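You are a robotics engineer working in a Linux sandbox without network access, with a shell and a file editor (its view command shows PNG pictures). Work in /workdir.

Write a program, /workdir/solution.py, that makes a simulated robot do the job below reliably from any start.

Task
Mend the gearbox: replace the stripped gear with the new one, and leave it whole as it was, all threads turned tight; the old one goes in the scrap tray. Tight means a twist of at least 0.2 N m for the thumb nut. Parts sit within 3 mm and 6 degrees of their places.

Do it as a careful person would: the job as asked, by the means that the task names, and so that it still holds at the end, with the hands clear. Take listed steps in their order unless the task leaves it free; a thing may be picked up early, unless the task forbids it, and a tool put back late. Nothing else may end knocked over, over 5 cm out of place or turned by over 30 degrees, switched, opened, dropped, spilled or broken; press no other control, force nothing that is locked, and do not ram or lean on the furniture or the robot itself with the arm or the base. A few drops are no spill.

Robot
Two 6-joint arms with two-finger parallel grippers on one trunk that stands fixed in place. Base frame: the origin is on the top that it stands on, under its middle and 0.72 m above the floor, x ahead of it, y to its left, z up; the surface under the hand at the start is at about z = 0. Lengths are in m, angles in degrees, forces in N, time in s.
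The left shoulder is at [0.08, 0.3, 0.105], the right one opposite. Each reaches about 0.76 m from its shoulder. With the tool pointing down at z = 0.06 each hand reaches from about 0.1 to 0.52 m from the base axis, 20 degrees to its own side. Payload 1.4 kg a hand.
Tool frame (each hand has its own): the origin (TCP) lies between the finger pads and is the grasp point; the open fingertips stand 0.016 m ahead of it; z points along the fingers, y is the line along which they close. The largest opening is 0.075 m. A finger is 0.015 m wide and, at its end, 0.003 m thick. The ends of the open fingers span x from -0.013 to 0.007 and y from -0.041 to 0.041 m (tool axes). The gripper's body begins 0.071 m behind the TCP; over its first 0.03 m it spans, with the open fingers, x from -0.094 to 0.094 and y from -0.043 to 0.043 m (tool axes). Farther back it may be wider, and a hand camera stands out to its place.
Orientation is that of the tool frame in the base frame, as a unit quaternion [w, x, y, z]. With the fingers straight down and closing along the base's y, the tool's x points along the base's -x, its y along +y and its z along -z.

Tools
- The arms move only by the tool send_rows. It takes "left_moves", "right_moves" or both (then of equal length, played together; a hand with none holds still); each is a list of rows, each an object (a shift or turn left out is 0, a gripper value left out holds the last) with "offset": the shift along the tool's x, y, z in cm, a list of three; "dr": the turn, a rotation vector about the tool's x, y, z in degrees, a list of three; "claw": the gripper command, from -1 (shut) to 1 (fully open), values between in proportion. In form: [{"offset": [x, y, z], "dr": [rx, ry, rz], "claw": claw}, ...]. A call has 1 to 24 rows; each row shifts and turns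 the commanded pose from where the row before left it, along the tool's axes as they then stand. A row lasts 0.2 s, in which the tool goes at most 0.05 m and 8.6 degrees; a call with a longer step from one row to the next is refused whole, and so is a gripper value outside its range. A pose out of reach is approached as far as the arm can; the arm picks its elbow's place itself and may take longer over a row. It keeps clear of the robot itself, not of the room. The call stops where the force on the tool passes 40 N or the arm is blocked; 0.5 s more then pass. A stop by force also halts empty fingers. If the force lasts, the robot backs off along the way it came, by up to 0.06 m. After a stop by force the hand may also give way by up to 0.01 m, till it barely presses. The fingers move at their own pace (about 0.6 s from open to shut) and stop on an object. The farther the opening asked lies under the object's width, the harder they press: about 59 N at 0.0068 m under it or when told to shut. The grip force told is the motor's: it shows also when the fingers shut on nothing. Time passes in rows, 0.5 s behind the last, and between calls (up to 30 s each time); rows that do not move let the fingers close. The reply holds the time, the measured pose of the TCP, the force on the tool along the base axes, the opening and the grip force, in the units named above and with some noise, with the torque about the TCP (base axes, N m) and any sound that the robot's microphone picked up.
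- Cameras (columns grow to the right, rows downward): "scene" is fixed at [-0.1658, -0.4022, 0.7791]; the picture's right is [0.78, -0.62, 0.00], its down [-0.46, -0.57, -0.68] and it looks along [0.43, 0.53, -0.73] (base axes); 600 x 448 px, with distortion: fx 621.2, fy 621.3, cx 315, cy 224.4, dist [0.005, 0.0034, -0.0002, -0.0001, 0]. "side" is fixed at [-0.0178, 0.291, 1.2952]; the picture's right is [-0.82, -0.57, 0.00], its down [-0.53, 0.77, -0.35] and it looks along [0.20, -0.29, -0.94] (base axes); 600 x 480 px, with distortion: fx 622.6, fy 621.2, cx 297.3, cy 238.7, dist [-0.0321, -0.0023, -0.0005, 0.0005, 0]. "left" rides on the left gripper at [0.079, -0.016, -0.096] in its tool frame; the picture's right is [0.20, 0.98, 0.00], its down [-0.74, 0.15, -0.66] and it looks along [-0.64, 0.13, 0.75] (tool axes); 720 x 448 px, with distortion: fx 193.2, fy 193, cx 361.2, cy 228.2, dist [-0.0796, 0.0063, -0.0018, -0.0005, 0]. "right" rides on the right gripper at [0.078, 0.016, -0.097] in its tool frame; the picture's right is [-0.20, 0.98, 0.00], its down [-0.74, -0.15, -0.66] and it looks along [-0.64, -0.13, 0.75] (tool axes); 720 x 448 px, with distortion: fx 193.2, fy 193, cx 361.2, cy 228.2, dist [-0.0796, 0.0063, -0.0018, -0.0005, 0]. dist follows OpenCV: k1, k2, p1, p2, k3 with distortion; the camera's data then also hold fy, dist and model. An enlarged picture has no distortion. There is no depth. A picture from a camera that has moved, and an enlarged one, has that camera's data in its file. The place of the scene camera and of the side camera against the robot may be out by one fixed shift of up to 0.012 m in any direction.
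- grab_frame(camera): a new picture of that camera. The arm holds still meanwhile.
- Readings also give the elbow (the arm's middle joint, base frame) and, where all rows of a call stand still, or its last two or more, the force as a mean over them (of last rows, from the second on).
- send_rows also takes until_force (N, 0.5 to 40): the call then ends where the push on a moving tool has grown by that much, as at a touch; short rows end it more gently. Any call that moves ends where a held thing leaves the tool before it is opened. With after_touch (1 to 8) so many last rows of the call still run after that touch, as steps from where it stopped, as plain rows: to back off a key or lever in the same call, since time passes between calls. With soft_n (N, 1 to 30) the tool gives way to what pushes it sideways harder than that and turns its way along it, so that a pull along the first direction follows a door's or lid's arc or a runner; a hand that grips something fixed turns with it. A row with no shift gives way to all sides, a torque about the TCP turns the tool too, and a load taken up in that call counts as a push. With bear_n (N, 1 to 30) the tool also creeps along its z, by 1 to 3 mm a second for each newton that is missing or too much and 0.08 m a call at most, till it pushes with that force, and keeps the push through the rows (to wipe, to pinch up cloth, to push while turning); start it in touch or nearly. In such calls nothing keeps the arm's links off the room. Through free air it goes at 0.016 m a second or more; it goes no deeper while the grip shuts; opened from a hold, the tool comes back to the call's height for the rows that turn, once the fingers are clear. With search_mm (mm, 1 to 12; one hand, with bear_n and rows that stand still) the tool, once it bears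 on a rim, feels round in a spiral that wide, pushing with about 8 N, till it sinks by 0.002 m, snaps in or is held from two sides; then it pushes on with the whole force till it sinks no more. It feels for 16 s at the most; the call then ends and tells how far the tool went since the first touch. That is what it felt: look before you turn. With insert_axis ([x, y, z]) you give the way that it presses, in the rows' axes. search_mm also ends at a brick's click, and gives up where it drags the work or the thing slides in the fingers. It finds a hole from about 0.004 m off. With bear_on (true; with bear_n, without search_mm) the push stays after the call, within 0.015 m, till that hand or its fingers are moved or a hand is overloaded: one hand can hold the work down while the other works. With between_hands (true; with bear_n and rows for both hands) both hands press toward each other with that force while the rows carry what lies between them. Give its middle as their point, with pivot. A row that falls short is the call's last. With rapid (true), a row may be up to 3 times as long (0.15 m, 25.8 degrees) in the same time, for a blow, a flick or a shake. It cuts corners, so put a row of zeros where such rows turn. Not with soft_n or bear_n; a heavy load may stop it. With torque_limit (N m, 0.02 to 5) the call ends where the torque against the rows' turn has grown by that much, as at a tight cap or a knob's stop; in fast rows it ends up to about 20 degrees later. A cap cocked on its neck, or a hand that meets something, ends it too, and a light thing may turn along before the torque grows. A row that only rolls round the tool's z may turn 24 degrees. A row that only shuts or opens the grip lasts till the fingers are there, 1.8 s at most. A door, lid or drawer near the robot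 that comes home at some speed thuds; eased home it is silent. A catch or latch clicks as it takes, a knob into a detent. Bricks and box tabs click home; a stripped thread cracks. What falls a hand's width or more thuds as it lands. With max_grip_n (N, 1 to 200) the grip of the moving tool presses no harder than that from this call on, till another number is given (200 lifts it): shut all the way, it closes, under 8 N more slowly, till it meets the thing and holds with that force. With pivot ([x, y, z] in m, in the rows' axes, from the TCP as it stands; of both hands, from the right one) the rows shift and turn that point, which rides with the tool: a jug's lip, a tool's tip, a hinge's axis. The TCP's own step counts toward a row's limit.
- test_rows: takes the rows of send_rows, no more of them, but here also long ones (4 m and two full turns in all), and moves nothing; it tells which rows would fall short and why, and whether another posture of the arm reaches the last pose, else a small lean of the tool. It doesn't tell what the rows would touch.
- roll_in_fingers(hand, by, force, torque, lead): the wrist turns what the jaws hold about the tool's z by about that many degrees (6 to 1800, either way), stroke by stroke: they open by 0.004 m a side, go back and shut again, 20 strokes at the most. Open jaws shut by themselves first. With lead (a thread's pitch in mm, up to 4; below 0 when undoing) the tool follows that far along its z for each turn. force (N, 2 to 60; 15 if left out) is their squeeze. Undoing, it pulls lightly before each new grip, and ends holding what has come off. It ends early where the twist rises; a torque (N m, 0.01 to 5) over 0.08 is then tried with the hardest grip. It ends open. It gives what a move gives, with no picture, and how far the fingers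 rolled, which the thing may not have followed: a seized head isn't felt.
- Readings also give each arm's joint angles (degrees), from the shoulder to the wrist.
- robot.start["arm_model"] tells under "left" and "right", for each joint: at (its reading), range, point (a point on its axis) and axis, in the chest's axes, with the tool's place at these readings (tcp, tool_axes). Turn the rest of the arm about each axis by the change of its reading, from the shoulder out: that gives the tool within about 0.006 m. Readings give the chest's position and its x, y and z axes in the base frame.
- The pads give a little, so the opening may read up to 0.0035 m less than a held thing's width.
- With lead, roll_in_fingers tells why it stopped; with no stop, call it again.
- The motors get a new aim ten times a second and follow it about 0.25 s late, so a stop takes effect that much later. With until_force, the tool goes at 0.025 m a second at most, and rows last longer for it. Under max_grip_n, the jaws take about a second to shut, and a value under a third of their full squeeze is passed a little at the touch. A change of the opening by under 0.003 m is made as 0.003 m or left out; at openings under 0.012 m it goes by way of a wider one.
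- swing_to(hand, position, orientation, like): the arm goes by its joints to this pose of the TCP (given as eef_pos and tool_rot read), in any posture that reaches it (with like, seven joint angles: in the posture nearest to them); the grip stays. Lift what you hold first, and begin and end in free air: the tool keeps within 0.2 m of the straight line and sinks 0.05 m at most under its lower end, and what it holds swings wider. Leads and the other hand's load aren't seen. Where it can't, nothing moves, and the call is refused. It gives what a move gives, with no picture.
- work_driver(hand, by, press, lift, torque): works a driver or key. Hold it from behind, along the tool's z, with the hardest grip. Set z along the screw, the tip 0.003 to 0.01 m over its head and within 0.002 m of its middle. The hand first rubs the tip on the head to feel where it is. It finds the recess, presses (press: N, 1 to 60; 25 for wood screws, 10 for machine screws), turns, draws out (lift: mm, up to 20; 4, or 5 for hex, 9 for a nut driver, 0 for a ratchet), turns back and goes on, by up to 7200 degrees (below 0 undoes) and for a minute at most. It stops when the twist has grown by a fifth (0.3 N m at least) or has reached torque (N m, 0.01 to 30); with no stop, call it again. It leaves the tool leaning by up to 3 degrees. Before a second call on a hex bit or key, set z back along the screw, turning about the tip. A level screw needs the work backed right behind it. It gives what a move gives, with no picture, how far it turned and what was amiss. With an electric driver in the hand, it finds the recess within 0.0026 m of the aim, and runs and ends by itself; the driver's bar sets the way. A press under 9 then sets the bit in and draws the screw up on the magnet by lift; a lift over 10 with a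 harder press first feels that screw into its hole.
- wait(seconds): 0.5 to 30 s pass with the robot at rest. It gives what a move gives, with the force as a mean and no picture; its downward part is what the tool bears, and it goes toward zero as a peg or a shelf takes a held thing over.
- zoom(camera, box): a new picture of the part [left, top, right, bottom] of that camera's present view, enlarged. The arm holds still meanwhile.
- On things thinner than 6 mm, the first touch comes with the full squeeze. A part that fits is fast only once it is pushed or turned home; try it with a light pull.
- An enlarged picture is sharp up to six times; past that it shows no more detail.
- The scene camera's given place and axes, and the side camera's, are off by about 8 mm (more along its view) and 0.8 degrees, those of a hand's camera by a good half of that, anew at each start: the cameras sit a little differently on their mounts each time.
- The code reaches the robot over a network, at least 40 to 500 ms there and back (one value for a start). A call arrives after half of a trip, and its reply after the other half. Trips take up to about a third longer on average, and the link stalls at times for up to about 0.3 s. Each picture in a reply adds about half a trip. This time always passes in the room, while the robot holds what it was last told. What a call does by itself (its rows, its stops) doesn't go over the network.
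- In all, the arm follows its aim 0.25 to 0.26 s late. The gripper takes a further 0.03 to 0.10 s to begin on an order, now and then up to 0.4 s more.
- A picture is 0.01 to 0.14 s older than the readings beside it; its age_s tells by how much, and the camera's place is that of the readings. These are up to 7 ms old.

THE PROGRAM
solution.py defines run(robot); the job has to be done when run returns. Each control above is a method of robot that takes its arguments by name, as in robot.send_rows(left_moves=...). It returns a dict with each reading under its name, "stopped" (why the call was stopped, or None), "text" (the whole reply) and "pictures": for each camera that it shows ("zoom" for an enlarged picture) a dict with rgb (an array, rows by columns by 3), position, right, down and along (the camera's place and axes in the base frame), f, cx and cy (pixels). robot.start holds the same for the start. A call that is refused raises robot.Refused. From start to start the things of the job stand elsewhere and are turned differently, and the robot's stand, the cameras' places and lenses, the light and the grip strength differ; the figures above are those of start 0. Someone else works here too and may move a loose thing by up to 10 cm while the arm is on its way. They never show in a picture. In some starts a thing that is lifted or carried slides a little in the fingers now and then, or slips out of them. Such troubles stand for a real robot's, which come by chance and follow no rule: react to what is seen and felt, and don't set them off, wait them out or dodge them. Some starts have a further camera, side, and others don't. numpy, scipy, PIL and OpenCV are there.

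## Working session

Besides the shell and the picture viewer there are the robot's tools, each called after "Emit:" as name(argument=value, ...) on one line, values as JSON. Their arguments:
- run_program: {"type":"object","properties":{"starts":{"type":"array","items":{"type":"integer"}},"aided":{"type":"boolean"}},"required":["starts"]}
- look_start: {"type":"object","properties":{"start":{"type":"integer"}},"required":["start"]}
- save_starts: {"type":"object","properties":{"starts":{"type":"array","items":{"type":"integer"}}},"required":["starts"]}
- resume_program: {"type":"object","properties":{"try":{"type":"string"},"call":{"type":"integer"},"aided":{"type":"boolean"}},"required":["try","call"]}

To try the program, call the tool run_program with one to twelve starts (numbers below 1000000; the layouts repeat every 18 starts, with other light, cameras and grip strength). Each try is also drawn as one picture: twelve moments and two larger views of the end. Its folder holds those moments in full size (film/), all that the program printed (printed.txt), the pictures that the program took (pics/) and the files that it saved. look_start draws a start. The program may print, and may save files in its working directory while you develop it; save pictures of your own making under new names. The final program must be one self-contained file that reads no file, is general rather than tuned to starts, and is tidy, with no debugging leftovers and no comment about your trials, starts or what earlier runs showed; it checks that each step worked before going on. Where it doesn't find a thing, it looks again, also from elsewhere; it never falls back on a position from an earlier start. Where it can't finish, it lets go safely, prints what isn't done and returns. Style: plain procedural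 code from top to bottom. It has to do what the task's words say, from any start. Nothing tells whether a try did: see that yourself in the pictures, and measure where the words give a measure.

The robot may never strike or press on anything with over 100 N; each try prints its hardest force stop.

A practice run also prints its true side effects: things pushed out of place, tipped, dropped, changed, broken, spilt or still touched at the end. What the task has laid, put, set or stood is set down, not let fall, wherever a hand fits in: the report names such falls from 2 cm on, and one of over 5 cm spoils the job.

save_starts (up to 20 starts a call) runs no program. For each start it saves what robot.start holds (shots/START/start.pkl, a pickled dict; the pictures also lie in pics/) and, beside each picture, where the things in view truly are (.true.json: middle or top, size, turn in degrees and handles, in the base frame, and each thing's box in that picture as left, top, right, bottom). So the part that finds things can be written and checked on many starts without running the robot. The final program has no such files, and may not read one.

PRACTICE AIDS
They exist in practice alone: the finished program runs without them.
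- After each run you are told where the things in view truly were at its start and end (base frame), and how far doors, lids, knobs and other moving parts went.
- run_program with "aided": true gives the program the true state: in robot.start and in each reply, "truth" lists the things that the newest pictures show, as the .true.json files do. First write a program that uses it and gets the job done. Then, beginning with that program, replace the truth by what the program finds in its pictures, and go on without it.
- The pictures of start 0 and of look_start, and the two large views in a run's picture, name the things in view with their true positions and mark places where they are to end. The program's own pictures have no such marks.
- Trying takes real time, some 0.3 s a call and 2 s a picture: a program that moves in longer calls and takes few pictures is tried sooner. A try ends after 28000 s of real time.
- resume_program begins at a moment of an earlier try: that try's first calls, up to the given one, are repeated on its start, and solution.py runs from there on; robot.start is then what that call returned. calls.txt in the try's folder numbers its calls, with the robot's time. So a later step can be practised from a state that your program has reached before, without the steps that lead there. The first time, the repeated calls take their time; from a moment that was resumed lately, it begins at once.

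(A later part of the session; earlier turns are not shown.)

```bash
cd /workdir && cat src/a_geom.py src/e_arm.py
```

```text
"""Mends the winch gearbox: strips it down, swaps the green gear and builds it up again.

Every hand camera is first located against its own fingers. Edge models of the parts are then
fitted to its pictures, which gives the true place of the hand against the gearbox and of the
part in the hand. Model sizes are in mm, everything else is in m and radians.
"""
import cv2
import numpy as np
from scipy.spatial import ConvexHull, cKDTree
from scipy.spatial.transform import Rotation

MM = 0.001
DEG = np.pi / 180
HANDS = ('left', 'right')
JOINTS = [0, 1, 3, 4, 5, 6]
EYE = np.eye(4)


# ---------------------------------------------------------------- poses and arm kinematics

def turn(vector):
    return cv2.Rodrigues(np.array(vector, float))[0]


def pose(R, p):
    T = np.eye(4)
    T[:3, :3] = R
    T[:3, 3] = p
    return T


def shift(x=0., y=0., z=0., yaw=0.):
    return pose(turn([0, 0, yaw]), [x, y, z])


def inv(T):
    return pose(T[:3, :3].T, -T[:3, :3].T @ T[:3, 3])


def apply(T, points):
    return np.asarray(points) @ T[:3, :3].T + T[:3, 3]


def twist(v):
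    return pose(turn(v[3:]), v[:3])


def untwist(T):
    return np.r_[T[:3, 3], Rotation.from_matrix(T[:3, :3]).as_rotvec()]


def yaw_of(T):
    return np.arctan2(T[1, 0] - T[0, 1], T[0, 0] + T[1, 1])


def tilt_of(T):
    return np.arccos(np.clip(T[2, 2], -1, 1))


def wrap(angle, period=2 * np.pi):
    return (angle + period / 2) % period - period / 2


def raised(T, height):
    return shift(z=height) @ T


def pointing_down(x, y, z, yaw=0., pitch=0.):
    """Tool pose; at yaw 0 the camera is on the robot's side, and pitch leans the fingers away from it."""
    return pose(turn([0, 0, yaw]) @ turn([0, np.pi - pitch, 0]), [x, y, z])


def forward(arm, q):
    """Tool poses and Jacobians for rows of joint angles."""
    R = np.tile(np.eye(3), (len(q), 1, 1))
    p = np.zeros((len(q), 3))
    axes, points = [], []
    for i in range(6):
        axis, point = arm['axis'][i], arm['point'][i]
        K = np.cross(np.eye(3), axis)
        angle = (q[:, i] - arm['at'][i])[:, None, None]
        axes.append(R @ axis)
        points.append(R @ point + p)
        R = R @ (np.eye(3) + np.sin(angle) * K + (1 - np.cos(angle)) * (K @ K))
        p = points[-1] - R @ point
    T = np.tile(EYE, (len(q), 1, 1))
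    T[:, :3, :3] = R @ arm['tool'][:3, :3]
    T[:, :3, 3] = R @ arm['tool'][:3, 3] + p
    axes, points = np.stack(axes, 2), np.stack(points, 2)
    return T, np.concatenate([np.cross(axes, T[:, :3, 3, None] - points, axis=1), axes], 1)


def tool_at(arm, q):
    return forward(arm, q[None])[0][0]


def pose_errors(goals, T):
    spin = Rotation.from_matrix(goals[:, :3, :3] @ T[:, :3, :3].transpose(0, 2, 1)).as_rotvec()
    return np.c_[goals[:, :3, 3] - T[:, :3, 3], spin]


def inverse(arm, goals, seed=None, margin=DEG):
    """True joint angles for tool poses. At a joint's end the orientation gives way, not the place."""
    goals = np.asarray(goals)
    low = arm['range'][:, 0] + arm['offset'] + margin
    high = arm['range'][:, 1] + arm['offset'] - margin
    if seed is None:
        away = goals[:, :2, 3] - 0.044 * goals[:, :2, 0] - arm['point'][0, :2]
        bearing = np.arctan2(away[:, 1], away[:, 0])
        roll = wrap(np.arctan2(-goals[:, 0, 1], goals[:, 1, 1]) - bearing)
        seed = np.tile(np.array([0, 20, 90, 70, 90, 0]) * DEG, (len(goals), 1))
        seed[:, 0] = bearing * np.sign(arm['axis'][0, 2])
        seed[:, 5] = roll * np.sign(arm['axis'][5, 2])
    q = np.clip(np.broadcast_to(seed, (len(goals), 6)), low, high)
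    weight = np.array([1, 1, 1, .02, .02, .02])
    for _ in range(25):
        T, J = forward(arm, q)
        error = pose_errors(goals, T) * weight
        J = J * weight[:, None]
        free = np.ones(q.shape, bool)
        for _ in range(2):
            A = J * free[:, None]
            At = A.transpose(0, 2, 1)
            step = np.linalg.solve(At @ A + 1e-6 * np.eye(6), At @ error[..., None])[..., 0]
            free &= ~((q <= low) & (step < 0) | (q >= high) & (step > 0))
        largest = np.abs(step).max(1, keepdims=True)
        q = np.clip(q + step * np.minimum(1, .3 / (largest + 1e-12)), low, high)
        if largest.max() < 1e-5:
            break
    return q, pose_errors(goals, forward(arm, q)[0])


# ---------------------------------------------------------------- what the program knows
# The world is a dict. Its filter holds, for each arm, the lasting and the passing error of the six
# joint readings, and then the gearbox's x, y and yaw.

LASTING = np.array([1.5, 1.5, 2., 2., 2., 2.]) * DEG
PASSING = np.array([.15, .15, .2, .4, .4, .4]) * DEG
FRICTION = np.array([.3, .55, .55, .38, .45, .48]) * DEG
STIFFNESS = np.array([80., 80, 80, 10, 10, 10])


class Unfinished(Exception):
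    """The job cannot be carried on."""


class Setback(Exception):
    """A step has failed, and may be tried anew."""


def read_pose(reply, hand):
    w, x, y, z = reply[hand + '_tool_rot']
    return pose(Rotation.from_quat([x, y, z, w]).as_matrix(), reply[hand + '_eef_pos'])


def new_world(robot):
    world = {'robot': robot, 'arms': {}, 'parts': {}, 'state': np.zeros(27), 'heard': '',
             'gearbox': 'lost', 'tray': None, 'leaflet': None, 'free': None, 'kept for cover': None,
             'doubt': np.diag(np.r_[LASTING, PASSING, LASTING, PASSING, .05, .05, .3] ** 2)}
    for name in KINDS:
        world['parts'][name] = {'where': 'lost' if name == 'new gear' else 'box', 'rise': 0., 'spin': 0.,
                                'T': shift(.25), 'home': False}
    chest = np.array(robot.start['chest position'])
    for index, hand in enumerate(HANDS):
        model = robot.start['arm_model'][hand]
        axis = np.array(model['axis'])[JOINTS]
        tool = Rotation.from_matrix(np.array(model['tool_axes']).T).as_matrix()
        pic = robot.start['pictures'][hand]
        world['arms'][hand] = {
            'hand': hand, 'slot': 12 * index, 'side': 1 - 2 * index,
            'at': np.radians(model['at'])[JOINTS], 'range': np.radians(model['range'])[JOINTS],
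            'point': np.array(model['point'])[JOINTS] + chest, 'tool': pose(tool, model['tcp'] + chest),
            'axis': axis / np.linalg.norm(axis, axis=1, keepdims=True),
            'mount': inv(read_pose(robot.start, hand)) @ camera_pose(pic), 'lens': pic,
            'offset': np.zeros(6), 'bias': np.zeros(6), 'lead': np.zeros(6), 'holds': None, 'synced': False}
    take_readings(world, robot.start)
    for arm in world['arms'].values():
        arm['sent'] = arm['q'].copy()
    return world


def take_readings(world, reply):
    for hand, arm in world['arms'].items():
        q = np.radians(reply[hand + '_joint angles'])[JOINTS]
        T, J = forward(arm, q[None])
        weight = 1 / np.array([1e-4] * 3 + [1.5e-3] * 3)
        A, error = J[0] * weight[:, None], pose_errors(read_pose(reply, hand)[None], T)[0] * weight
        arm['q'] = q + np.linalg.solve(A.T @ A + np.eye(6) / 6e-4 ** 2, A.T @ error)
        arm['opening'] = reply[hand + '_opening']
        arm['force'], arm['torque'] = np.array(reply[hand + '_contact_force']), np.array(reply[hand + '_torque'])


def tool_pose(arm):
    """Where the tool truly is."""
    return tool_at(arm, arm['q'] + arm['offset'])


def aim_of(arm):
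    """Where the tool would truly be if the joints had no friction."""
    return tool_at(arm, arm['sent'] + arm['bias'] + arm['offset'])


def box_pose(world):
    return shift(*world['state'][24:26], 0, world['state'][26])


def set_state(world, state, doubt):
    world['state'], world['doubt'] = state, doubt
    for arm in world['arms'].values():
        arm['offset'] = state[arm['slot']:arm['slot'] + 6] + state[arm['slot'] + 6:arm['slot'] + 12]


def let_drift(world, arm, travel):
    """The errors of the readings change as the joints travel."""
    keep, noise = np.ones(27), np.zeros(27)
    slot = arm['slot']
    keep[slot + 6:slot + 12] = np.exp(-(travel + .1 * travel.max()) / (6 * DEG))
    noise[slot + 6:slot + 12] = PASSING ** 2 * (1 - keep[slot + 6:slot + 12] ** 2)
    noise[slot:slot + 6] = (.2 * DEG) ** 2 * travel
    set_state(world, world['state'] * keep, world['doubt'] * np.outer(keep, keep) + np.diag(noise))


def box_may_have_moved(world, distance):
    world['doubt'][24:, 24:] += np.diag([distance, distance, 8 * distance]) ** 2


def learn_from_box(world, arm, q, fit):
    """Updates the filter with the gearbox's pose as the arm's camera saw it from joint readings q."""
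    def expected(state):
        slot = arm['slot']
        camera = tool_at(arm, q + state[slot:slot + 6] + state[slot + 6:slot + 12]) @ arm['mount']
        return untwist(inv(fit['T']) @ inv(camera) @ shift(*state[24:26], 0, state[26]))

    noise = np.linalg.inv(fit['info'] + np.eye(6)) * 2 + np.diag([1e-4] * 3 + [1e-3] * 3) ** 2
    start, state = world['state'], world['state']
    for _ in range(2):
        error = expected(state)
        H = np.stack([(expected(state + v) - error) / 1e-5 for v in np.eye(27) * 1e-5], 1)
        surprise = -error - H @ (start - state)
        if surprise @ np.linalg.solve(H @ world['doubt'] @ H.T + noise, surprise) > 40:
            box_may_have_moved(world, np.linalg.norm(surprise[:3]) + .1 * abs(surprise[5]))
        gain = world['doubt'] @ H.T @ np.linalg.inv(H @ world['doubt'] @ H.T + noise)
        state = start + gain @ surprise
    doubt = world['doubt'] - gain @ H @ world['doubt']
    set_state(world, state, (doubt + doubt.T) / 2)


# ---------------------------------------------------------------- moving

def call(world, name, **arguments):
    reply = getattr(world['robot'], name)(**arguments)
    take_readings(world, reply)
    world['heard'] += str(reply.get('heard') or '')
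    for arm in world['arms'].values():
        held = arm['holds']
        if held and (arm['opening'] < KINDS[held]['width'] - .008 or 'left the tool' in str(reply['stopped'])):
            lost_aim(arm)
            drop_from_hand(world, arm)
    return reply


def drop_from_hand(world, arm):
    name, arm['holds'] = arm['holds'], None
    part = world['parts'][name]
    part['where'], part['T'] = 'lost', tool_pose(arm) @ part['in hand']
    raise Setback('the %s has left the fingers' % name)


def lost_aim(arm):
    arm['sent'], arm['lead'], arm['synced'] = arm['q'].copy(), np.zeros(6), False


def sync(world, arm):
    """Rows only add to the commanded pose; this states it outright where it may have drifted."""
    if arm['synced']:
        return
    arm['sent'], arm['lead'] = np.clip(arm['sent'], *(arm['range'] + [DEG / 2, -DEG / 2]).T), np.zeros(6)
    T = tool_at(arm, arm['sent'])
    x, y, z, w = Rotation.from_matrix(T[:3, :3]).as_quat().tolist()
    try:
        call(world, 'swing_to', hand=arm['hand'], position=T[:3, 3].tolist(), orientation=[w, x, y, z],
             like=np.degrees(np.insert(arm['sent'], 2, 0)).tolist())
    except world['robot'].Refused:
        return
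    arm['synced'] = True


def play(world, arm, route, claw=None, lead=True, **options):
    """Sends a route of joint commands as rows; tells whether it was stopped on the way.

    With lead, each joint's command runs ahead by what its friction takes."""
    route = np.vstack([arm['sent'], route])
    steps = np.diff(route, axis=0)
    most = np.array([.04, 7.6 * DEG]) * (3 if options.get('rapid') else 1)
    ahead = arm['lead']
    fine = [route[0] + ahead]
    for q, step in zip(route, steps):
        ahead = np.clip(ahead + 3 * step, -FRICTION, FRICTION) * lead
        start, end = fine[-1], np.clip(q + step + ahead, *(arm['range'] + [DEG / 4, -DEG / 4]).T)
        move = untwist(inv(tool_at(arm, start)) @ tool_at(arm, end))
        count = 1 + int(max(np.linalg.norm(move.reshape(2, 3), axis=1) / most) / 1.1)
        fine += [start + (end - start) * (k + 1) / count for k in range(count)]
    poses = forward(arm, np.array(fine))[0]
    moves = [untwist(inv(a) @ b) for a, b in zip(poses, poses[1:])]
    rows = [{'offset': (100 * move[:3]).round(5).tolist(), 'dr': (move[3:] / DEG).round(5).tolist()} for move in moves]
    if claw is not None:
        rows[0]['claw'] = claw
    let_drift(world, arm, np.maximum(np.ptp(route, axis=0) - 2 * DEG, np.abs(steps.sum(0))))
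    for first in range(0, len(rows), 24):
        reply = call(world, 'send_rows', **{arm['hand'] + '_moves': rows[first:first + 24]}, **options)
        if reply['stopped']:
            lost_aim(arm)
            return True
    arm['sent'], arm['lead'] = route[-1], fine[-1] - route[-1]
    return False


def commands_for(arm, q):
    return np.clip(q - arm['offset'] - arm['bias'], arm['range'][:, 0] + DEG / 2, arm['range'][:, 1] - DEG / 2)


def on_the_way(arm, q0, q1, start, goal, share):
    """True joint angles along a straight line, which bends round the arm's own foot."""
    between = q0 + (q1 - q0) * share
    poses = forward(arm, between)[0]
    poses[:, :3, 3] = start[:3, 3] + (goal[:3, 3] - start[:3, 3]) * share
    away = poses[:-1, :2, 3] - arm['point'][0, :2]
    poses[:-1, :2, 3] += away * np.maximum(0, .13 / np.linalg.norm(away, axis=1, keepdims=True) - 1)
    return inverse(arm, poses, between, DEG / 2)[0]


def route_through(arm, goals, pace):
    """Joint commands for straight lines through true tool poses, at pace m/s."""
    q, start, route = arm['sent'] + arm['bias'] + arm['offset'], aim_of(arm), []
    for goal in goals:
        end = inverse(arm, [goal], margin=DEG / 2)[0][0]
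        length = np.linalg.norm(goal[:3, 3] - start[:3, 3])
        count = 1 + int(max(length / (.2 * pace), np.abs(end - q).max() / (7 * DEG)))
        share = np.arange(1, count + 1)[:, None] / count
        route.append(commands_for(arm, on_the_way(arm, q, end, start, goal, share)))
        q, start = end, goal
    return np.vstack(route)


def glide(world, arm, *goals, pace=.15, claw=None, **options):
    sync(world, arm)
    return play(world, arm, route_through(arm, goals, pace), claw, **options)


def go(world, arm, *goals, pace=.15, claw=None):
    """A glide through free air."""
    if glide(world, arm, *goals, pace=pace, claw=claw):
        raise Setback('the %s hand has met something' % arm['hand'])
    arm['bias'] += .25 * np.clip(arm['q'] - arm['sent'] - arm['bias'], -.6 * DEG, .6 * DEG)


def quiver(size, count):
    """A fading tremor of the joints, which works their friction off."""
    return size * np.array([(1 - k / count) * (-1) ** k for k in range(count + 1)])[:, None] * [.7, 1, -1, 1, 1, 1]


def settle(world, arm, goal, size=1.5 * DEG, count=14):
    sync(world, arm)
    route = route_through(arm, [goal], .1)
    if play(world, arm, np.vstack([route, route[-1] + quiver(size, count)]), lead=False):
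        raise Setback('the %s hand has met something' % arm['hand'])
    arm['bias'] += .6 * np.clip(arm['q'] - arm['sent'] - arm['bias'], -DEG, DEG)


def pushing(arm, goals, force):
    """Joint commands that push down with this force when the tool is held at these poses."""
    q = inverse(arm, goals, arm['q'] + arm['offset'], DEG / 2)[0]
    return commands_for(arm, q - np.reshape(force, (-1, 1)) * forward(arm, q)[1][:, 2] / STIFFNESS)


def claw_for(opening):
    return float(np.clip(2 * opening / .075 - 1, -1, 1))


def set_jaws(world, arm, opening, **options):
    call(world, 'send_rows', **{arm['hand'] + '_moves': [{'claw': claw_for(opening)}]}, **options)


# ---------------------------------------------------------------- looking with a hand camera

def zoom_on(world, arm, points):
    """An enlarged picture of points that are given in the tool's frame."""
    lens = arm['lens']
    height, width = lens['rgb'].shape[:2]
    pixels = np.clip(project(lens, apply(inv(arm['mount']), points)), [110, 4], [width - 110, height - 4])
    low, high = pixels.min(0), pixels.max(0)
    size = np.array([1, height / width]) * np.clip(max((high - low) * [1, width / height]) + 16, width / 6, width)
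    corner = np.clip((low + high - size) / 2, 0, [width, height] - size)
    box = np.r_[corner, corner + size].round().astype(int).tolist()
    pic = world['robot'].zoom(camera=arm['hand'], box=box)['pictures']['zoom']
    pic['q'] = arm['q'].copy()
    return pic


def hand_body(arm):
    return hand_shape(arm['opening'], 1.2), inv(arm['mount'])


def locate_camera(world, arm):
    """Finds the camera's true place in the tool's frame from the fingers at two openings."""
    given = inv(arm['mount'])
    for _ in range(3):
        information, pull = np.diag(1 / np.array([.004] * 3 + [.005] * 3) ** 2), np.zeros(6)
        fits = []
        for opening in (.075, .03):
            set_jaws(world, arm, opening)
            shape = finger_shape(arm['opening'])
            pic = zoom_on(world, arm, edges_of(shape, None)[0])
            guesses = [fit['T'] for fit in fits] + [raised(given, depth) for depth in (0, -.006, .006)]
            fits.append(find_shape(pic, shape, guesses, [], [.006] * 3 + [.006] * 3, .012))
            information = information + fits[-1]['info']
            pull = pull + fits[-1]['info'] @ untwist(inv(given) @ fits[-1]['T'])
        if min(fit['share'] for fit in fits) > .55:
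            arm['mount'] = inv(given @ twist(np.linalg.solve(information, pull)))
            return
        glide(world, arm, shift(-.02, 0, .01) @ aim_of(arm) @ shift(yaw=-.3 * arm['side']))
    raise Unfinished('the %s camera does not show its fingers' % arm['hand'])


def box_shape(world, skip=()):
    shape = list(BASE)
    for name, part in world['parts'].items():
        if part['where'] == 'box' and name not in skip:
            shape += seated(KINDS[name]['body'], raised(KINDS[name]['seat'], part['rise']))
    return shape


def seat_pose(world, name):
    return box_pose(world) @ KINDS[name]['seat'] @ shift(yaw=world['parts'][name]['spin'])


def part_pose(world, name):
    part = world['parts'][name]
    return raised(seat_pose(world, name), part['rise']) if part['where'] == 'box' else part['T']


def bodies_around(world, arm, skip=()):
    """What may hide things from the arm's camera."""
    to_camera = inv(tool_pose(arm) @ arm['mount'])
    bodies = [hand_body(arm)]
    if 'gearbox' not in skip and world['gearbox'] == 'found':
        bodies.append((box_shape(world, skip), to_camera @ box_pose(world)))
    for name, part in world['parts'].items():
        if name not in skip and part['where'] == 'table':
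            bodies.append((KINDS[name]['body'], to_camera @ part['T']))
        elif name not in skip and name == arm['holds']:
            bodies.append((KINDS[name]['body'], inv(arm['mount']) @ part['in hand']))
    return bodies


def look_at_box(world, arm, without=(), widen=True, guess=None):
    """Refines where the gearbox is against the hand; tells whether it is seen there."""
    shape, box = box_shape(world, without), box_pose(world) if guess is None else guess
    pic = zoom_on(world, arm, apply(inv(tool_pose(arm)) @ box, skin_of(shape)))
    expected = inv(tool_pose(arm) @ arm['mount']) @ box
    others = bodies_around(world, arm, ['gearbox'])
    others += [(KINDS[name]['body'], expected @ raised(KINDS[name]['seat'], world['parts'][name]['rise']))
               for name in without]
    span = .008 if widen else .003
    fit = find_shape(pic, shape, [expected], others, [span] * 3 + [4 * span] * 3, span)
    trusted = fit['share'] > .45 and guess is None
    for attempt in range(3 * widen):
        if fit['share'] > .62:
            break
        around = fit['T'] if attempt else expected
        guesses = [shift(*around[:3, 3] * farther) @ around @ shift(yaw=angle * DEG)
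                   for farther, angle in ((0, -6), (0, 6), (-.04, 0), (.04, 0), (-.08, 0), (.08, 0))]
        other = find_shape(pic, shape, guesses, others, [.02] * 3 + [.1] * 3, .03)
        if other['good'] > 1.05 * fit['good']:
            fit, trusted = other, False
        elif attempt or trusted:
            break
    if not (trusted or fit['share'] > .53) or fit['good'] < 80:
        return False
    learn_from_box(world, arm, arm['q'], fit)
    return True


def check_box(world, arm):
    if not look_at_box(world, arm):
        world['gearbox'] = 'lost'
        raise Setback('the gearbox is not where it was')


def fit_part(pic, name, guess, others, spread, span):
    """Fits a part, trying the turns at which its teeth, lobes or flats may stand."""
    kind = KINDS[name]
    turns = [0, -.25, .25, .5] if kind['detail'] else [0]
    guesses = [guess @ shift(yaw=k * kind['period']) for k in turns]
    return find_shape(pic, kind['body'] + kind['detail'], guesses, others, spread, span)


def look_in_hand(world, arm):
    """Refines how the held part sits in the fingers; tells whether it is seen there."""
    name = arm['holds']
    part, kind = world['parts'][name], KINDS[name]
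    skin = skin_of(kind['body'])
    pic = zoom_on(world, arm, apply(part['in hand'], skin))
    guess = inv(arm['mount']) @ part['in hand']
    fit = fit_part(pic, name, guess, [hand_body(arm)], [.002] * 3 + [2 * DEG] * 2 + [.3], .003)
    if fit['share'] < .6:
        slid = [inv(arm['mount']) @ twist([0, 0, z, 0, angle * DEG, 0]) @ part['in hand']
                for z in (0, .004) for angle in (0, -8, 8)]
        fits = [fit_part(pic, name, T, [hand_body(arm)], [.004] * 3 + [6 * DEG] * 2 + [.3], .008) for T in slid]
        fit = max(fits + [fit], key=lambda fit: fit['score'])
    if fit['share'] < .4:
        return False
    part['in hand'] = arm['mount'] @ fit['T']
    return True


def look_at_part(world, arm, name, span=.018, least=.45):
    """Refines where a part stands on the table; tells whether it is seen there."""
    part, kind = world['parts'][name], KINDS[name]
    camera = tool_pose(arm) @ arm['mount']
    skin = skin_of(kind['body'])
    pic = zoom_on(world, arm, apply(inv(tool_pose(arm)) @ part['T'], skin + span * np.sign(skin) * [1, 1, 0]))
    spread = [span, span, .003, DEG, DEG, .3 if name != 'cover' else .05]
    fit = fit_part(pic, name, inv(camera) @ part['T'], bodies_around(world, arm, [name]), spread, span)
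    if fit['share'] < least:
        return False
    T = camera @ fit['T']
    part['T'] = shift(*T[:3, 3], yaw_of(T))
    return True


def look_at_seat(world, arm, name, rises=(0, -.003, .003, .007)):
    """Measures how high a part stands over its seat; tells whether it is seen there."""
    part, kind = world['parts'][name], KINDS[name]
    if not look_at_box(world, arm, [name], name != 'cover') and name != 'cover':
        return False
    seat = seat_pose(world, name)
    skin = skin_of(kind['body'])
    skin = skin + .004 * np.sign(skin) + [0, 0, part['rise']]
    pic = zoom_on(world, arm, apply(inv(tool_pose(arm)) @ seat, np.vstack([skin, skin + [0, 0, max(rises)]])))
    seat = inv(tool_pose(arm) @ arm['mount']) @ seat
    others = bodies_around(world, arm, [name])
    spread = [.0005, .0005, .004, DEG / 2, DEG / 2, .3 if kind['detail'] else .01]
    fits = [fit_part(pic, name, seat @ shift(z=part['rise'] + z), others, spread, .001) for z in rises]
    fit = max(fits, key=lambda fit: fit['score'])
    if fit['share'] < .45:
        return False
    part['rise'] = (inv(seat) @ fit['T'])[2, 3]
    say('rise', name, part['rise'] * 1000, fit['share'])
    return True


def shaft_turn(world, arm):
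    """The turn at which the output shaft's flats stand, if they are seen."""
    shaft = box_pose(world) @ shift(X_RED * MM)
    pic = zoom_on(world, arm, apply(inv(tool_pose(arm)) @ shaft, np.vstack([circle(.015, .07), circle(.015, .1)])))
    guess = inv(tool_pose(arm) @ arm['mount']) @ shaft
    fit = find_shape(pic, SHAFT_HEX + [drum(5.4, 75, 92)], [guess @ shift(yaw=k * 10 * DEG) for k in range(6)],
                     bodies_around(world, arm, ['gearbox']), [.001] * 3 + [.002] * 2 + [.3], .001)
    return yaw_of(inv(guess) @ fit['T']) if fit['share'] > .4 else None
```

```bash
cd /workdir && cat src/f_plan.py src/fa_find.py
```

```text
# ---------------------------------------------------------------- planning

FIXTURES = np.vstack([circle(r * MM, z, x) + [0, y, 0]
                      for x, y, r, top in ((0, 0, 50, .06), (0, 0, 30, .4), (.06, .3, 55, .1), (.06, -.3, 55, .1))
                      for z in np.arange(0, top + .01, .02)])
HOPELESS = 60


def known_things(world):
    """Points on each thing whose place is known."""
    things = {}
    if world['gearbox'] == 'found':
        things['gearbox'] = apply(box_pose(world), skin_of(BASE))
    for name, part in world['parts'].items():
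        if part['where'] == 'table' or part['where'] == 'box' and world['gearbox'] == 'found':
            things[name] = apply(part_pose(world, name), skin_of(KINDS[name]['body']))
    for name, points in (('tray', TRAY), ('leaflet', LEAFLET)):
        if world[name] is not None:
            things[name] = apply(world[name], points)
    return things


def obstacles(world, skip=()):
    return np.vstack([FIXTURES] + [points for name, points in known_things(world).items() if name not in skip])


def clearance(T, shape, points):
    """How far the shape's solids are at least from the points."""
    local = apply(inv(T), points[np.linalg.norm(points[:, :2] - T[:2, 3], axis=1) < .17])
    return min((local @ feature['planes'][:, :3].T + feature['planes'][:, 3]).max(1).min(initial=.1)
               for feature in shape if 'planes' in feature)


def whole_hand(opening):
    return hand_shape(opening) + [slab(36, 38, -150, -68, 88)]


def grasp_pose(name, yaw, pitch):
    """The tool's pose in the part's frame."""
    height = KINDS[name]['tip'] + .004 + .004 * abs(np.sin(pitch))
    return pointing_down(0, 0, height, yaw, pitch) @ shift(0 if name in NUTS else -.001, 0, -.012)


def pose_costs(arm, name, poses, lift, points):
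    """The cost of holding the part with the tool at each of these poses, and up to lift above them."""
    cost = np.zeros(len(poses))
    for height in (0, lift):
        q, error = inverse(arm, raised(poses, height), margin=DEG)
        q = q - arm['offset']
        spare = np.minimum(q - arm['range'][:, 0], arm['range'][:, 1] - q).min(1) / DEG
        cost += np.maximum(0, 6 - spare) ** 2 / 8 + 3 * np.linalg.norm(error[:, 3:], axis=1) / DEG
        cost += 1e3 * (np.linalg.norm(error[:, :3], axis=1) > .001) + np.maximum(0, 35 - q[:, 2] / DEG) / 4
    hand = whole_hand(KINDS[name]['width'] + .016)
    for i in np.flatnonzero(cost < HOPELESS):
        gap = clearance(poses[i], hand, points) / MM
        cost[i] += max(0, 8 - gap) ** 2 / 12 + 1e3 * (gap < 0)
        near = points[:, 2] > .135
        cost[i] += max(0, 25 - clearance(poses[i], hand, points[near]) / MM) ** 2 / 40
    return cost + 5 * np.linalg.norm(poses[:, :2, 3] - arm['point'][0, :2], axis=1)


def in_box(T):
    return T[2, 3] > .01


def end_costs(world, arm, name, T, grasps):
    """The cost of each grasp where the part is taken or put, at T."""
    kind, poses = KINDS[name], T @ np.array(grasps)
    if np.linalg.norm(T[:2, 3] - arm['point'][0, :2]) > .56:
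        return np.full(len(poses), 1e3)
    if not in_box(T):
        return pose_costs(arm, name, poses, .03, obstacles(world, [name]))
    if name in NUTS:
        return np.full(len(poses), 20 / (np.ptp(stroke_of(world, arm, name)) + .01))
    lift = kind['entry'] - kind['seat'][2, 3] + .012
    across = 1.5 * (poses[:, :2, 0] @ box_pose(world)[:2, 0]) ** 2
    return pose_costs(arm, name, poses, lift, obstacles(world, [name])) + across


def over_nut(world, name, yaw, rise=None):
    foot = raised(box_pose(world) @ KINDS[name]['seat'], world['parts'][name]['rise'] if rise is None else rise)
    return pointing_down(*foot[:3, 3], yaw) @ shift(-.001, 0, -KINDS[name]['tip'] - .016)


def stroke_of(world, arm, name):
    """The widest span of tool turns over which the arm can work the nut."""
    away = (box_pose(world) @ KINDS[name]['seat'])[:2, 3] - arm['point'][0, :2]
    yaws = np.arctan2(away[1], away[0]) + np.arange(-130, 131, 4) * DEG
    poses = np.array([over_nut(world, name, yaw, 0.) for yaw in yaws])
    error = inverse(arm, raised(poses, .007), margin=1.5 * DEG)[1]
    hand, points = whole_hand(.036), obstacles(world, [name])
    tall = points[points[:, 2] > .135]
    fine = (np.linalg.norm(error[:, :3], axis=1) < .0005) & (np.linalg.norm(error[:, 3:], axis=1) < DEG)
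    fine &= np.array([clearance(T, hand, points) > .001 and clearance(T, hand, tall) > .015 for T in poses])
    ends = np.flatnonzero(np.diff(np.r_[0, fine, 0])).reshape(-1, 2)
    return max(((yaws[a], yaws[b - 1]) for a, b in ends), key=np.ptp, default=(0, 0))


def spin_costs(name, goal, spins):
    """The cost of putting the part at goal turned by these spins."""
    kind = KINDS[name]
    if name == 'cover':
        return np.where(np.abs(wrap(spins)) < DEG, 0, 1e3)
    if kind['free'] or not in_box(goal):
        return .3 * np.abs(wrap(spins))
    return np.where(np.abs(wrap(spins, kind['period'])) < DEG, 6. * (np.abs(wrap(spins)) > DEG), 1e3)


def plan_move(world, name, start, goal, hands=HANDS, known=None):
    """The best way to carry a part from start to goal, as (cost, arm, grasp). known keeps the ends' costs."""
    yaws = np.arange(0, 360, 180 if name == 'cover' else 10) * DEG
    known = {} if known is None else known
    best = (np.inf, None, None)
    for pitch in [0] if name in NUTS else [0, 6, -6, 12, -12, 20, 28]:
        grasps = [grasp_pose(name, yaw, pitch * DEG) for yaw in yaws]
        for hand in hands:
            cost = abs(pitch) / 3 + spin_costs(name, goal, yaws[None] - yaws[:, None])
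            for T, shape in ((start, (-1, 1)), (goal, (1, -1))):
                key = hand, pitch, T.tobytes()
                if cost.min() < min(best[0] - 2, HOPELESS) and key not in known:
                    known[key] = end_costs(world, world['arms'][hand], name, T, grasps)
                cost = cost + known.get(key, np.full(1, 1e3)).reshape(shape)
            if cost.min() < best[0]:
                best = (cost.min(), world['arms'][hand], grasps[cost.min(1).argmin()])
    return best


def plan_put(world, arm, goal):
    """The goal, turned as the arm best reaches it with the part as it is held."""
    name = arm['holds']
    spins = np.arange(0, 360, 10) * DEG
    grasps = [shift(yaw=spin) @ inv(world['parts'][name]['in hand']) for spin in spins]
    cost = end_costs(world, arm, name, goal, grasps) + spin_costs(name, goal, spins)
    return goal @ shift(yaw=spins[cost.argmin()])


def free_spots(world, name, hands):
    """Places on the table where the part could stand, within these arms' reach, the handiest first."""
    kind, start = KINDS[name], part_pose(world, name)
    cells = GRID[::3, ::3].reshape(-1, 2)
    reach = np.array([np.linalg.norm(cells - world['arms'][hand]['point'][0, :2], axis=1) for hand in hands])
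    usable = ((reach > .16) & (reach < .46)).all(0) & (cells[:, 0] > .09)
    cells, reach = cells[usable], reach[:, usable].max(0)
    things = known_things(world)
    things['stand'] = FIXTURES
    if world['kept for cover'] is not None and name != 'cover':
        things['kept'] = apply(world['kept for cover'], skin_of(COVER))
    things.pop(name, None)
    wishes = {'leaflet': .1, 'motor': .075, 'gearbox': .05, 'new gear': .045}
    room = cv2.distanceTransform(world['free'].astype(np.uint8), cv2.DIST_L2, 5) * CELL
    trees = {other: cKDTree(points[:, :2]) for other, points in things.items()}
    spots = []
    for yaw in np.arange(0, 360, 15) * DEG if name == 'cover' else [0]:
        spine = np.outer(np.linspace(-.11, .11, 9) if name == 'cover' else [0], [np.cos(yaw), np.sin(yaw)])
        points, radius = cells[:, None] + spine, .028 if name == 'cover' else kind['radius']
        index = np.round((points - GRID[0, 0]) / CELL).astype(int).clip(0, np.array(room.shape) - 1)
        cost = 1e3 * (room[index[..., 0], index[..., 1]].min(1) < radius + .008)
        cost += 12 * np.linalg.norm(cells - start[:2, 3], axis=1) + 60 * np.maximum(0, reach - .36)
        cost += 60 * np.maximum(0, .2 - reach) + (name == 'cover') * abs(wrap(yaw - yaw_of(start)))
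        for other, tree in trees.items():
            gap = tree.query(points)[0].min(1) - radius
            wish = max(wishes.get(other, .035), .085 * (name == 'motor'))
            cost += 1e3 * (gap < .4 * wish) + 12 * np.maximum(0, 1 - gap / wish) ** 2
        spots += [(cost[i], shift(*cells[i], 0, yaw)) for i in np.flatnonzero(cost < 1e3)]
    chosen = []
    for cost, T in sorted(spots, key=lambda spot: spot[0]):
        if all(np.abs(T - other)[:2] @ [.03, .03, 0, 1] @ [1, 1] > .04 for _, other in chosen):
            chosen.append((cost, T))
            if len(chosen) == 8:
                break
    return chosen


def plan_parking(world, name, onward=None, hands=HANDS):
    """The best way to stand a part on the table, as (cost, arm, grasp, spot); onward is where it goes next."""
    start, known, best = part_pose(world, name), {}, (np.inf, None, None, None)
    for reaching in [[hand] for hand in hands] if onward is None else [HANDS]:
        for cost, spot in free_spots(world, name, reaching):
            if cost < best[0]:
                move, arm, grasp = plan_move(world, name, start, spot, hands if onward is not None else reaching, known)
                cost += move if onward is None else move + plan_move(world, name, spot, onward, HANDS, known)[0]
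                best = min(best, (cost, arm, grasp, spot), key=lambda plan: plan[0])
    return best


def way_clearance(world, arm, ends, opening, points):
    """How near the hand, or what it holds, comes to anything between two poses."""
    q = inverse(arm, ends, margin=DEG / 2)[0]
    count = 2 + int(max(np.linalg.norm(ends[1][:3, 3] - ends[0][:3, 3]) / .015, np.ptp(q, axis=0).max() / (8 * DEG)))
    poses = forward(arm, on_the_way(arm, *q, *ends, np.linspace(0, 1, count)[:, None]))[0]
    hand, name = whole_hand(opening), arm['holds']
    gaps = [clearance(T, hand, points) for T in poses]
    if name:
        gaps += [clearance(T @ world['parts'][name]['in hand'], KINDS[name]['body'], points) for T in poses]
    return min(gaps)


def travel(world, arm, goal, opening=None, lowest=0., halt=False):
    """Up, across and down to the goal, as low as the way is clear; with halt it ends over the goal."""
    arm['synced'] = False
    sync(world, arm)
    start, points = aim_of(arm), obstacles(world)
    tops = np.arange(max(start[2, 3] - .03 * (start[2, 3] > .16), goal[2, 3], lowest), .27, .008)
    best = (-np.inf, None)
    for top in tops if len(tops) else [start[2, 3]]:
        ends = [raised(T, max(0, top - T[2, 3])) for T in (start, goal)]
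        gap = way_clearance(world, arm, ends, max(arm['opening'], opening or 0), points)
        best = max(best, (gap - .05 * top, ends), key=lambda way: way[0])
        if gap > .017:
            break
    stops = best[1] + [goal] * (not halt)
    stops = [T for before, T in zip([start] + stops, stops) if np.abs(T - before).max() > .002] or [stops[-1]]
    say('travel', best[0] * 1000, best[1][1][:3, 3] * 1000)
    go(world, arm, *stops, claw=None if opening is None else claw_for(opening))


def rest_pose(arm):
    return pointing_down(.2, .4 * arm['side'], .18, .5 * arm['side'])


def take_turn(world, arm):
    """Gets the other arm out of the way."""
    for other in world['arms'].values():
        if other is not arm and np.linalg.norm(aim_of(other)[:3, 3] - rest_pose(other)[:3, 3]) > .03:
            travel(world, other, rest_pose(other))


# ---------------------------------------------------------------- searching the table

def take_view(world, arm):
    pic = world['robot'].grab_frame(camera=arm['hand'])['pictures'][arm['hand']]
    hiding = [hand_body(arm)]
    if arm['holds']:
        hiding.append((KINDS[arm['holds']]['body'], inv(arm['mount']) @ world['parts'][arm['holds']]['in hand']))
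    return {'pic': pic, 'arm': arm, 'q': arm['q'].copy(), 'hiding': hiding}


def view_pose(view):
    return tool_at(view['arm'], view['q'] + view['arm']['offset']) @ view['arm']['mount']


def look_of(world, name):
    look = list(LOOKS[name])
    for other, part in world['parts'].items():
        if name == 'gearbox' and part['where'] == 'box':
            look += [(colour, .5, points + KINDS[other]['seat'][:3, 3]) for colour, _, points in LOOKS[other][:2]
                     if colour in ('yellow', 'blue') or other == 'spool' and colour == 'grey']
    return look


def search(world, views, name, least):
    """Where a thing may stand, judged by its colours in these views; the likeliest first."""
    things = known_things(world)
    in_gearbox = [other for other in things if other in KINDS and world['parts'][other]['where'] == 'box']
    skip = [name, 'tray'] + (in_gearbox if name == 'gearbox' else [])
    others = [solid(np.vstack([points, points * [1, 1, 0]]) / MM) for other, points in things.items()
              if other not in skip and other not in in_gearbox]
    others += [solid(things[other] / MM) for other in in_gearbox if other not in skip]
    found = []
    for view in views:
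        camera = view_pose(view)
        mask = open_view(view['pic'], view['hiding'] + [(others, inv(camera))])
        scores, yaws = match_look(view['pic'], camera, mask, look_of(world, name), DEG * np.array(YAWS.get(name, [0])))
        for _ in range(3):
            cell = np.unravel_index(scores.argmax(), scores.shape)
            say('  search', name, 'p%d' % view['pic'].get('n', 0), '%.2f' % scores[cell], GRID[cell] * 1000, round(yaws[cell] / DEG)) if scores[cell] > least and _ == 0 or len(views) == 1 and _ == 0 else 0
            if scores[cell] > least:
                distance = np.linalg.norm(GRID[cell] - camera[:2, 3])
                found.append((scores[cell] - .2 * distance, shift(*GRID[cell], 0, yaws[cell])))
            scores[np.linalg.norm(GRID - GRID[cell], axis=2) < .04] = 0
    return [T for _, T in sorted(found, key=lambda item: -item[0])]


def viewing_pose(arm, point, swivel=0., height=.19):
    """A pose high over the table from which the hand camera sees the point beside the fingers."""
    away = point[:2] - arm['point'][0, :2]
    distance = np.linalg.norm(away)
    reach = np.clip(distance + .02, .17, .27)
    pitch = np.clip(np.arctan2(distance - reach + .08, .29) - 13 * DEG, 0, 35 * DEG)
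    place = arm['point'][0, :2] + away * reach / distance
    return pointing_down(*place, height, np.arctan2(away[1], away[0]) + swivel, pitch)


def survey_poses(arm):
    side = arm['side']
    return [pointing_down(.24, .38 * side, .2, .35 * side, .05), pointing_down(.22, .15 * side, .2, -.2 * side),
            pointing_down(.24, .27 * side, .2, -side)]


def nearest_arms(world, point):
    return sorted(world['arms'].values(), key=lambda arm: np.linalg.norm(point[:2] - arm['point'][0, :2]))


def look_around(world, point):
    """Takes each arm in turn to ever new places that show the point, and then the whole table."""
    arms = [arm for arm in world['arms'].values() if arm['holds']] or nearest_arms(world, point)
    tour = [(arm, viewing_pose(arm, point, swivel * DEG)) for arm in arms for swivel in (0, 50, -50)]
    for arm, T in tour + [(arm, T) for arm in arms for T in survey_poses(arm)]:
        take_turn(world, arm)
        travel(world, arm, T, None if arm['holds'] else .03, .18)
        yield arm


def spot_box(world, arm, view):
    """Tells whether the gearbox is made out in a view that the arm has just taken."""
    for guess in search(world, [view], 'gearbox', .47)[:2]:
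        if look_at_box(world, arm, guess=guess):
            world['gearbox'] = 'found'
            return True
    return False


def find_box(world):
    box_may_have_moved(world, .03)
    for arm in look_around(world, box_pose(world)[:3, 3]):
        if spot_box(world, arm, take_view(world, arm)):
            return
    raise Unfinished('the gearbox is not to be found')


def find_tray(world):
    for arm in look_around(world, box_pose(world)[:3, 3] if world['tray'] is None else world['tray'][:3, 3]):
        for world['tray'] in search(world, [take_view(world, arm)], 'tray', .7):
            return
    raise Unfinished('the scrap tray is not to be found')


def find_part(world, name):
    """Looks for a part on its pin, if it was last near it, and on the table."""
    part, kind = world['parts'][name], KINDS[name]
    last = part['T']
    over_pin = np.linalg.norm((inv(seat_pose(world, name)) @ last)[:2, 3]) < .02
    for arm in look_around(world, last[:3, 3]):
        part['rise'] = 0.
        if over_pin and look_at_seat(world, arm, name, np.arange(0, kind['entry'] - kind['seat'][2, 3], .004)):
            part['where'] = 'box'
            return
        places = search(world, [take_view(world, arm)], name, .6)
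        for T in sorted(places, key=lambda T: np.linalg.norm(T[:2, 3] - last[:2, 3]) > .16):
            for flip in (0, np.pi) if name == 'cover' else (yaw_of(last),):
                part['T'] = T @ shift(yaw=flip)
                if look_at_part(world, arm, name, least=.55):
                    part['where'] = 'table'
                    return
    raise Unfinished('the %s is not to be found standing' % name)


def survey(world):
    """Locates the cameras, the gearbox, the tray, the new gear, the leaflet and the free part of the table."""
    arms, views = list(world['arms'].values()), []
    for arm in arms:
        start = aim_of(arm)
        go(world, arm, pointing_down(start[0, 3] - .01, start[1, 3], .175, 0, .2), survey_poses(arm)[0])
        locate_camera(world, arm)
    for arm in arms:
        for T in survey_poses(arm) + [None]:
            go(world, arm, rest_pose(arm) if T is None else T)
            views += [] if T is None else [take_view(world, arm)]
    for T in search(world, views, 'gearbox', .47)[:1]:
        world['state'][24:] = *T[:2, 3], yaw_of(T)
    for arm in nearest_arms(world, box_pose(world)[:3, 3]):
        take_turn(world, arm)
        for swivel in (0, 35 * DEG, -35 * DEG):
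            go(world, arm, viewing_pose(arm, box_pose(world)[:3, 3], swivel))
            views.append(take_view(world, arm))
            if not (swivel and world['gearbox'] == 'found' and look_at_box(world, arm)):
                spot_box(world, arm, views[-1])
    if world['gearbox'] == 'lost':
        find_box(world)
    world['leaflet'] = next(iter(search(world, views, 'leaflet', .6)), None)
    world['tray'] = next(iter(search(world, views, 'tray', .7)), None)
    if world['tray'] is None:
        find_tray(world)
    for T in search(world, views, 'new gear', .7)[:1]:
        world['parts']['new gear'].update(where='table', T=T)
    table = [on_grid(view['pic'], view_pose(view), open_view(view['pic'], view['hiding']), 'table', 0) for view in views]
    free = cv2.medianBlur((np.max(table, axis=0) > .6).astype(np.uint8), 5)
    world['free'] = (free > 0) & (np.abs(GRID[..., 1]) < .52) & (GRID[..., 0] > .05)
```

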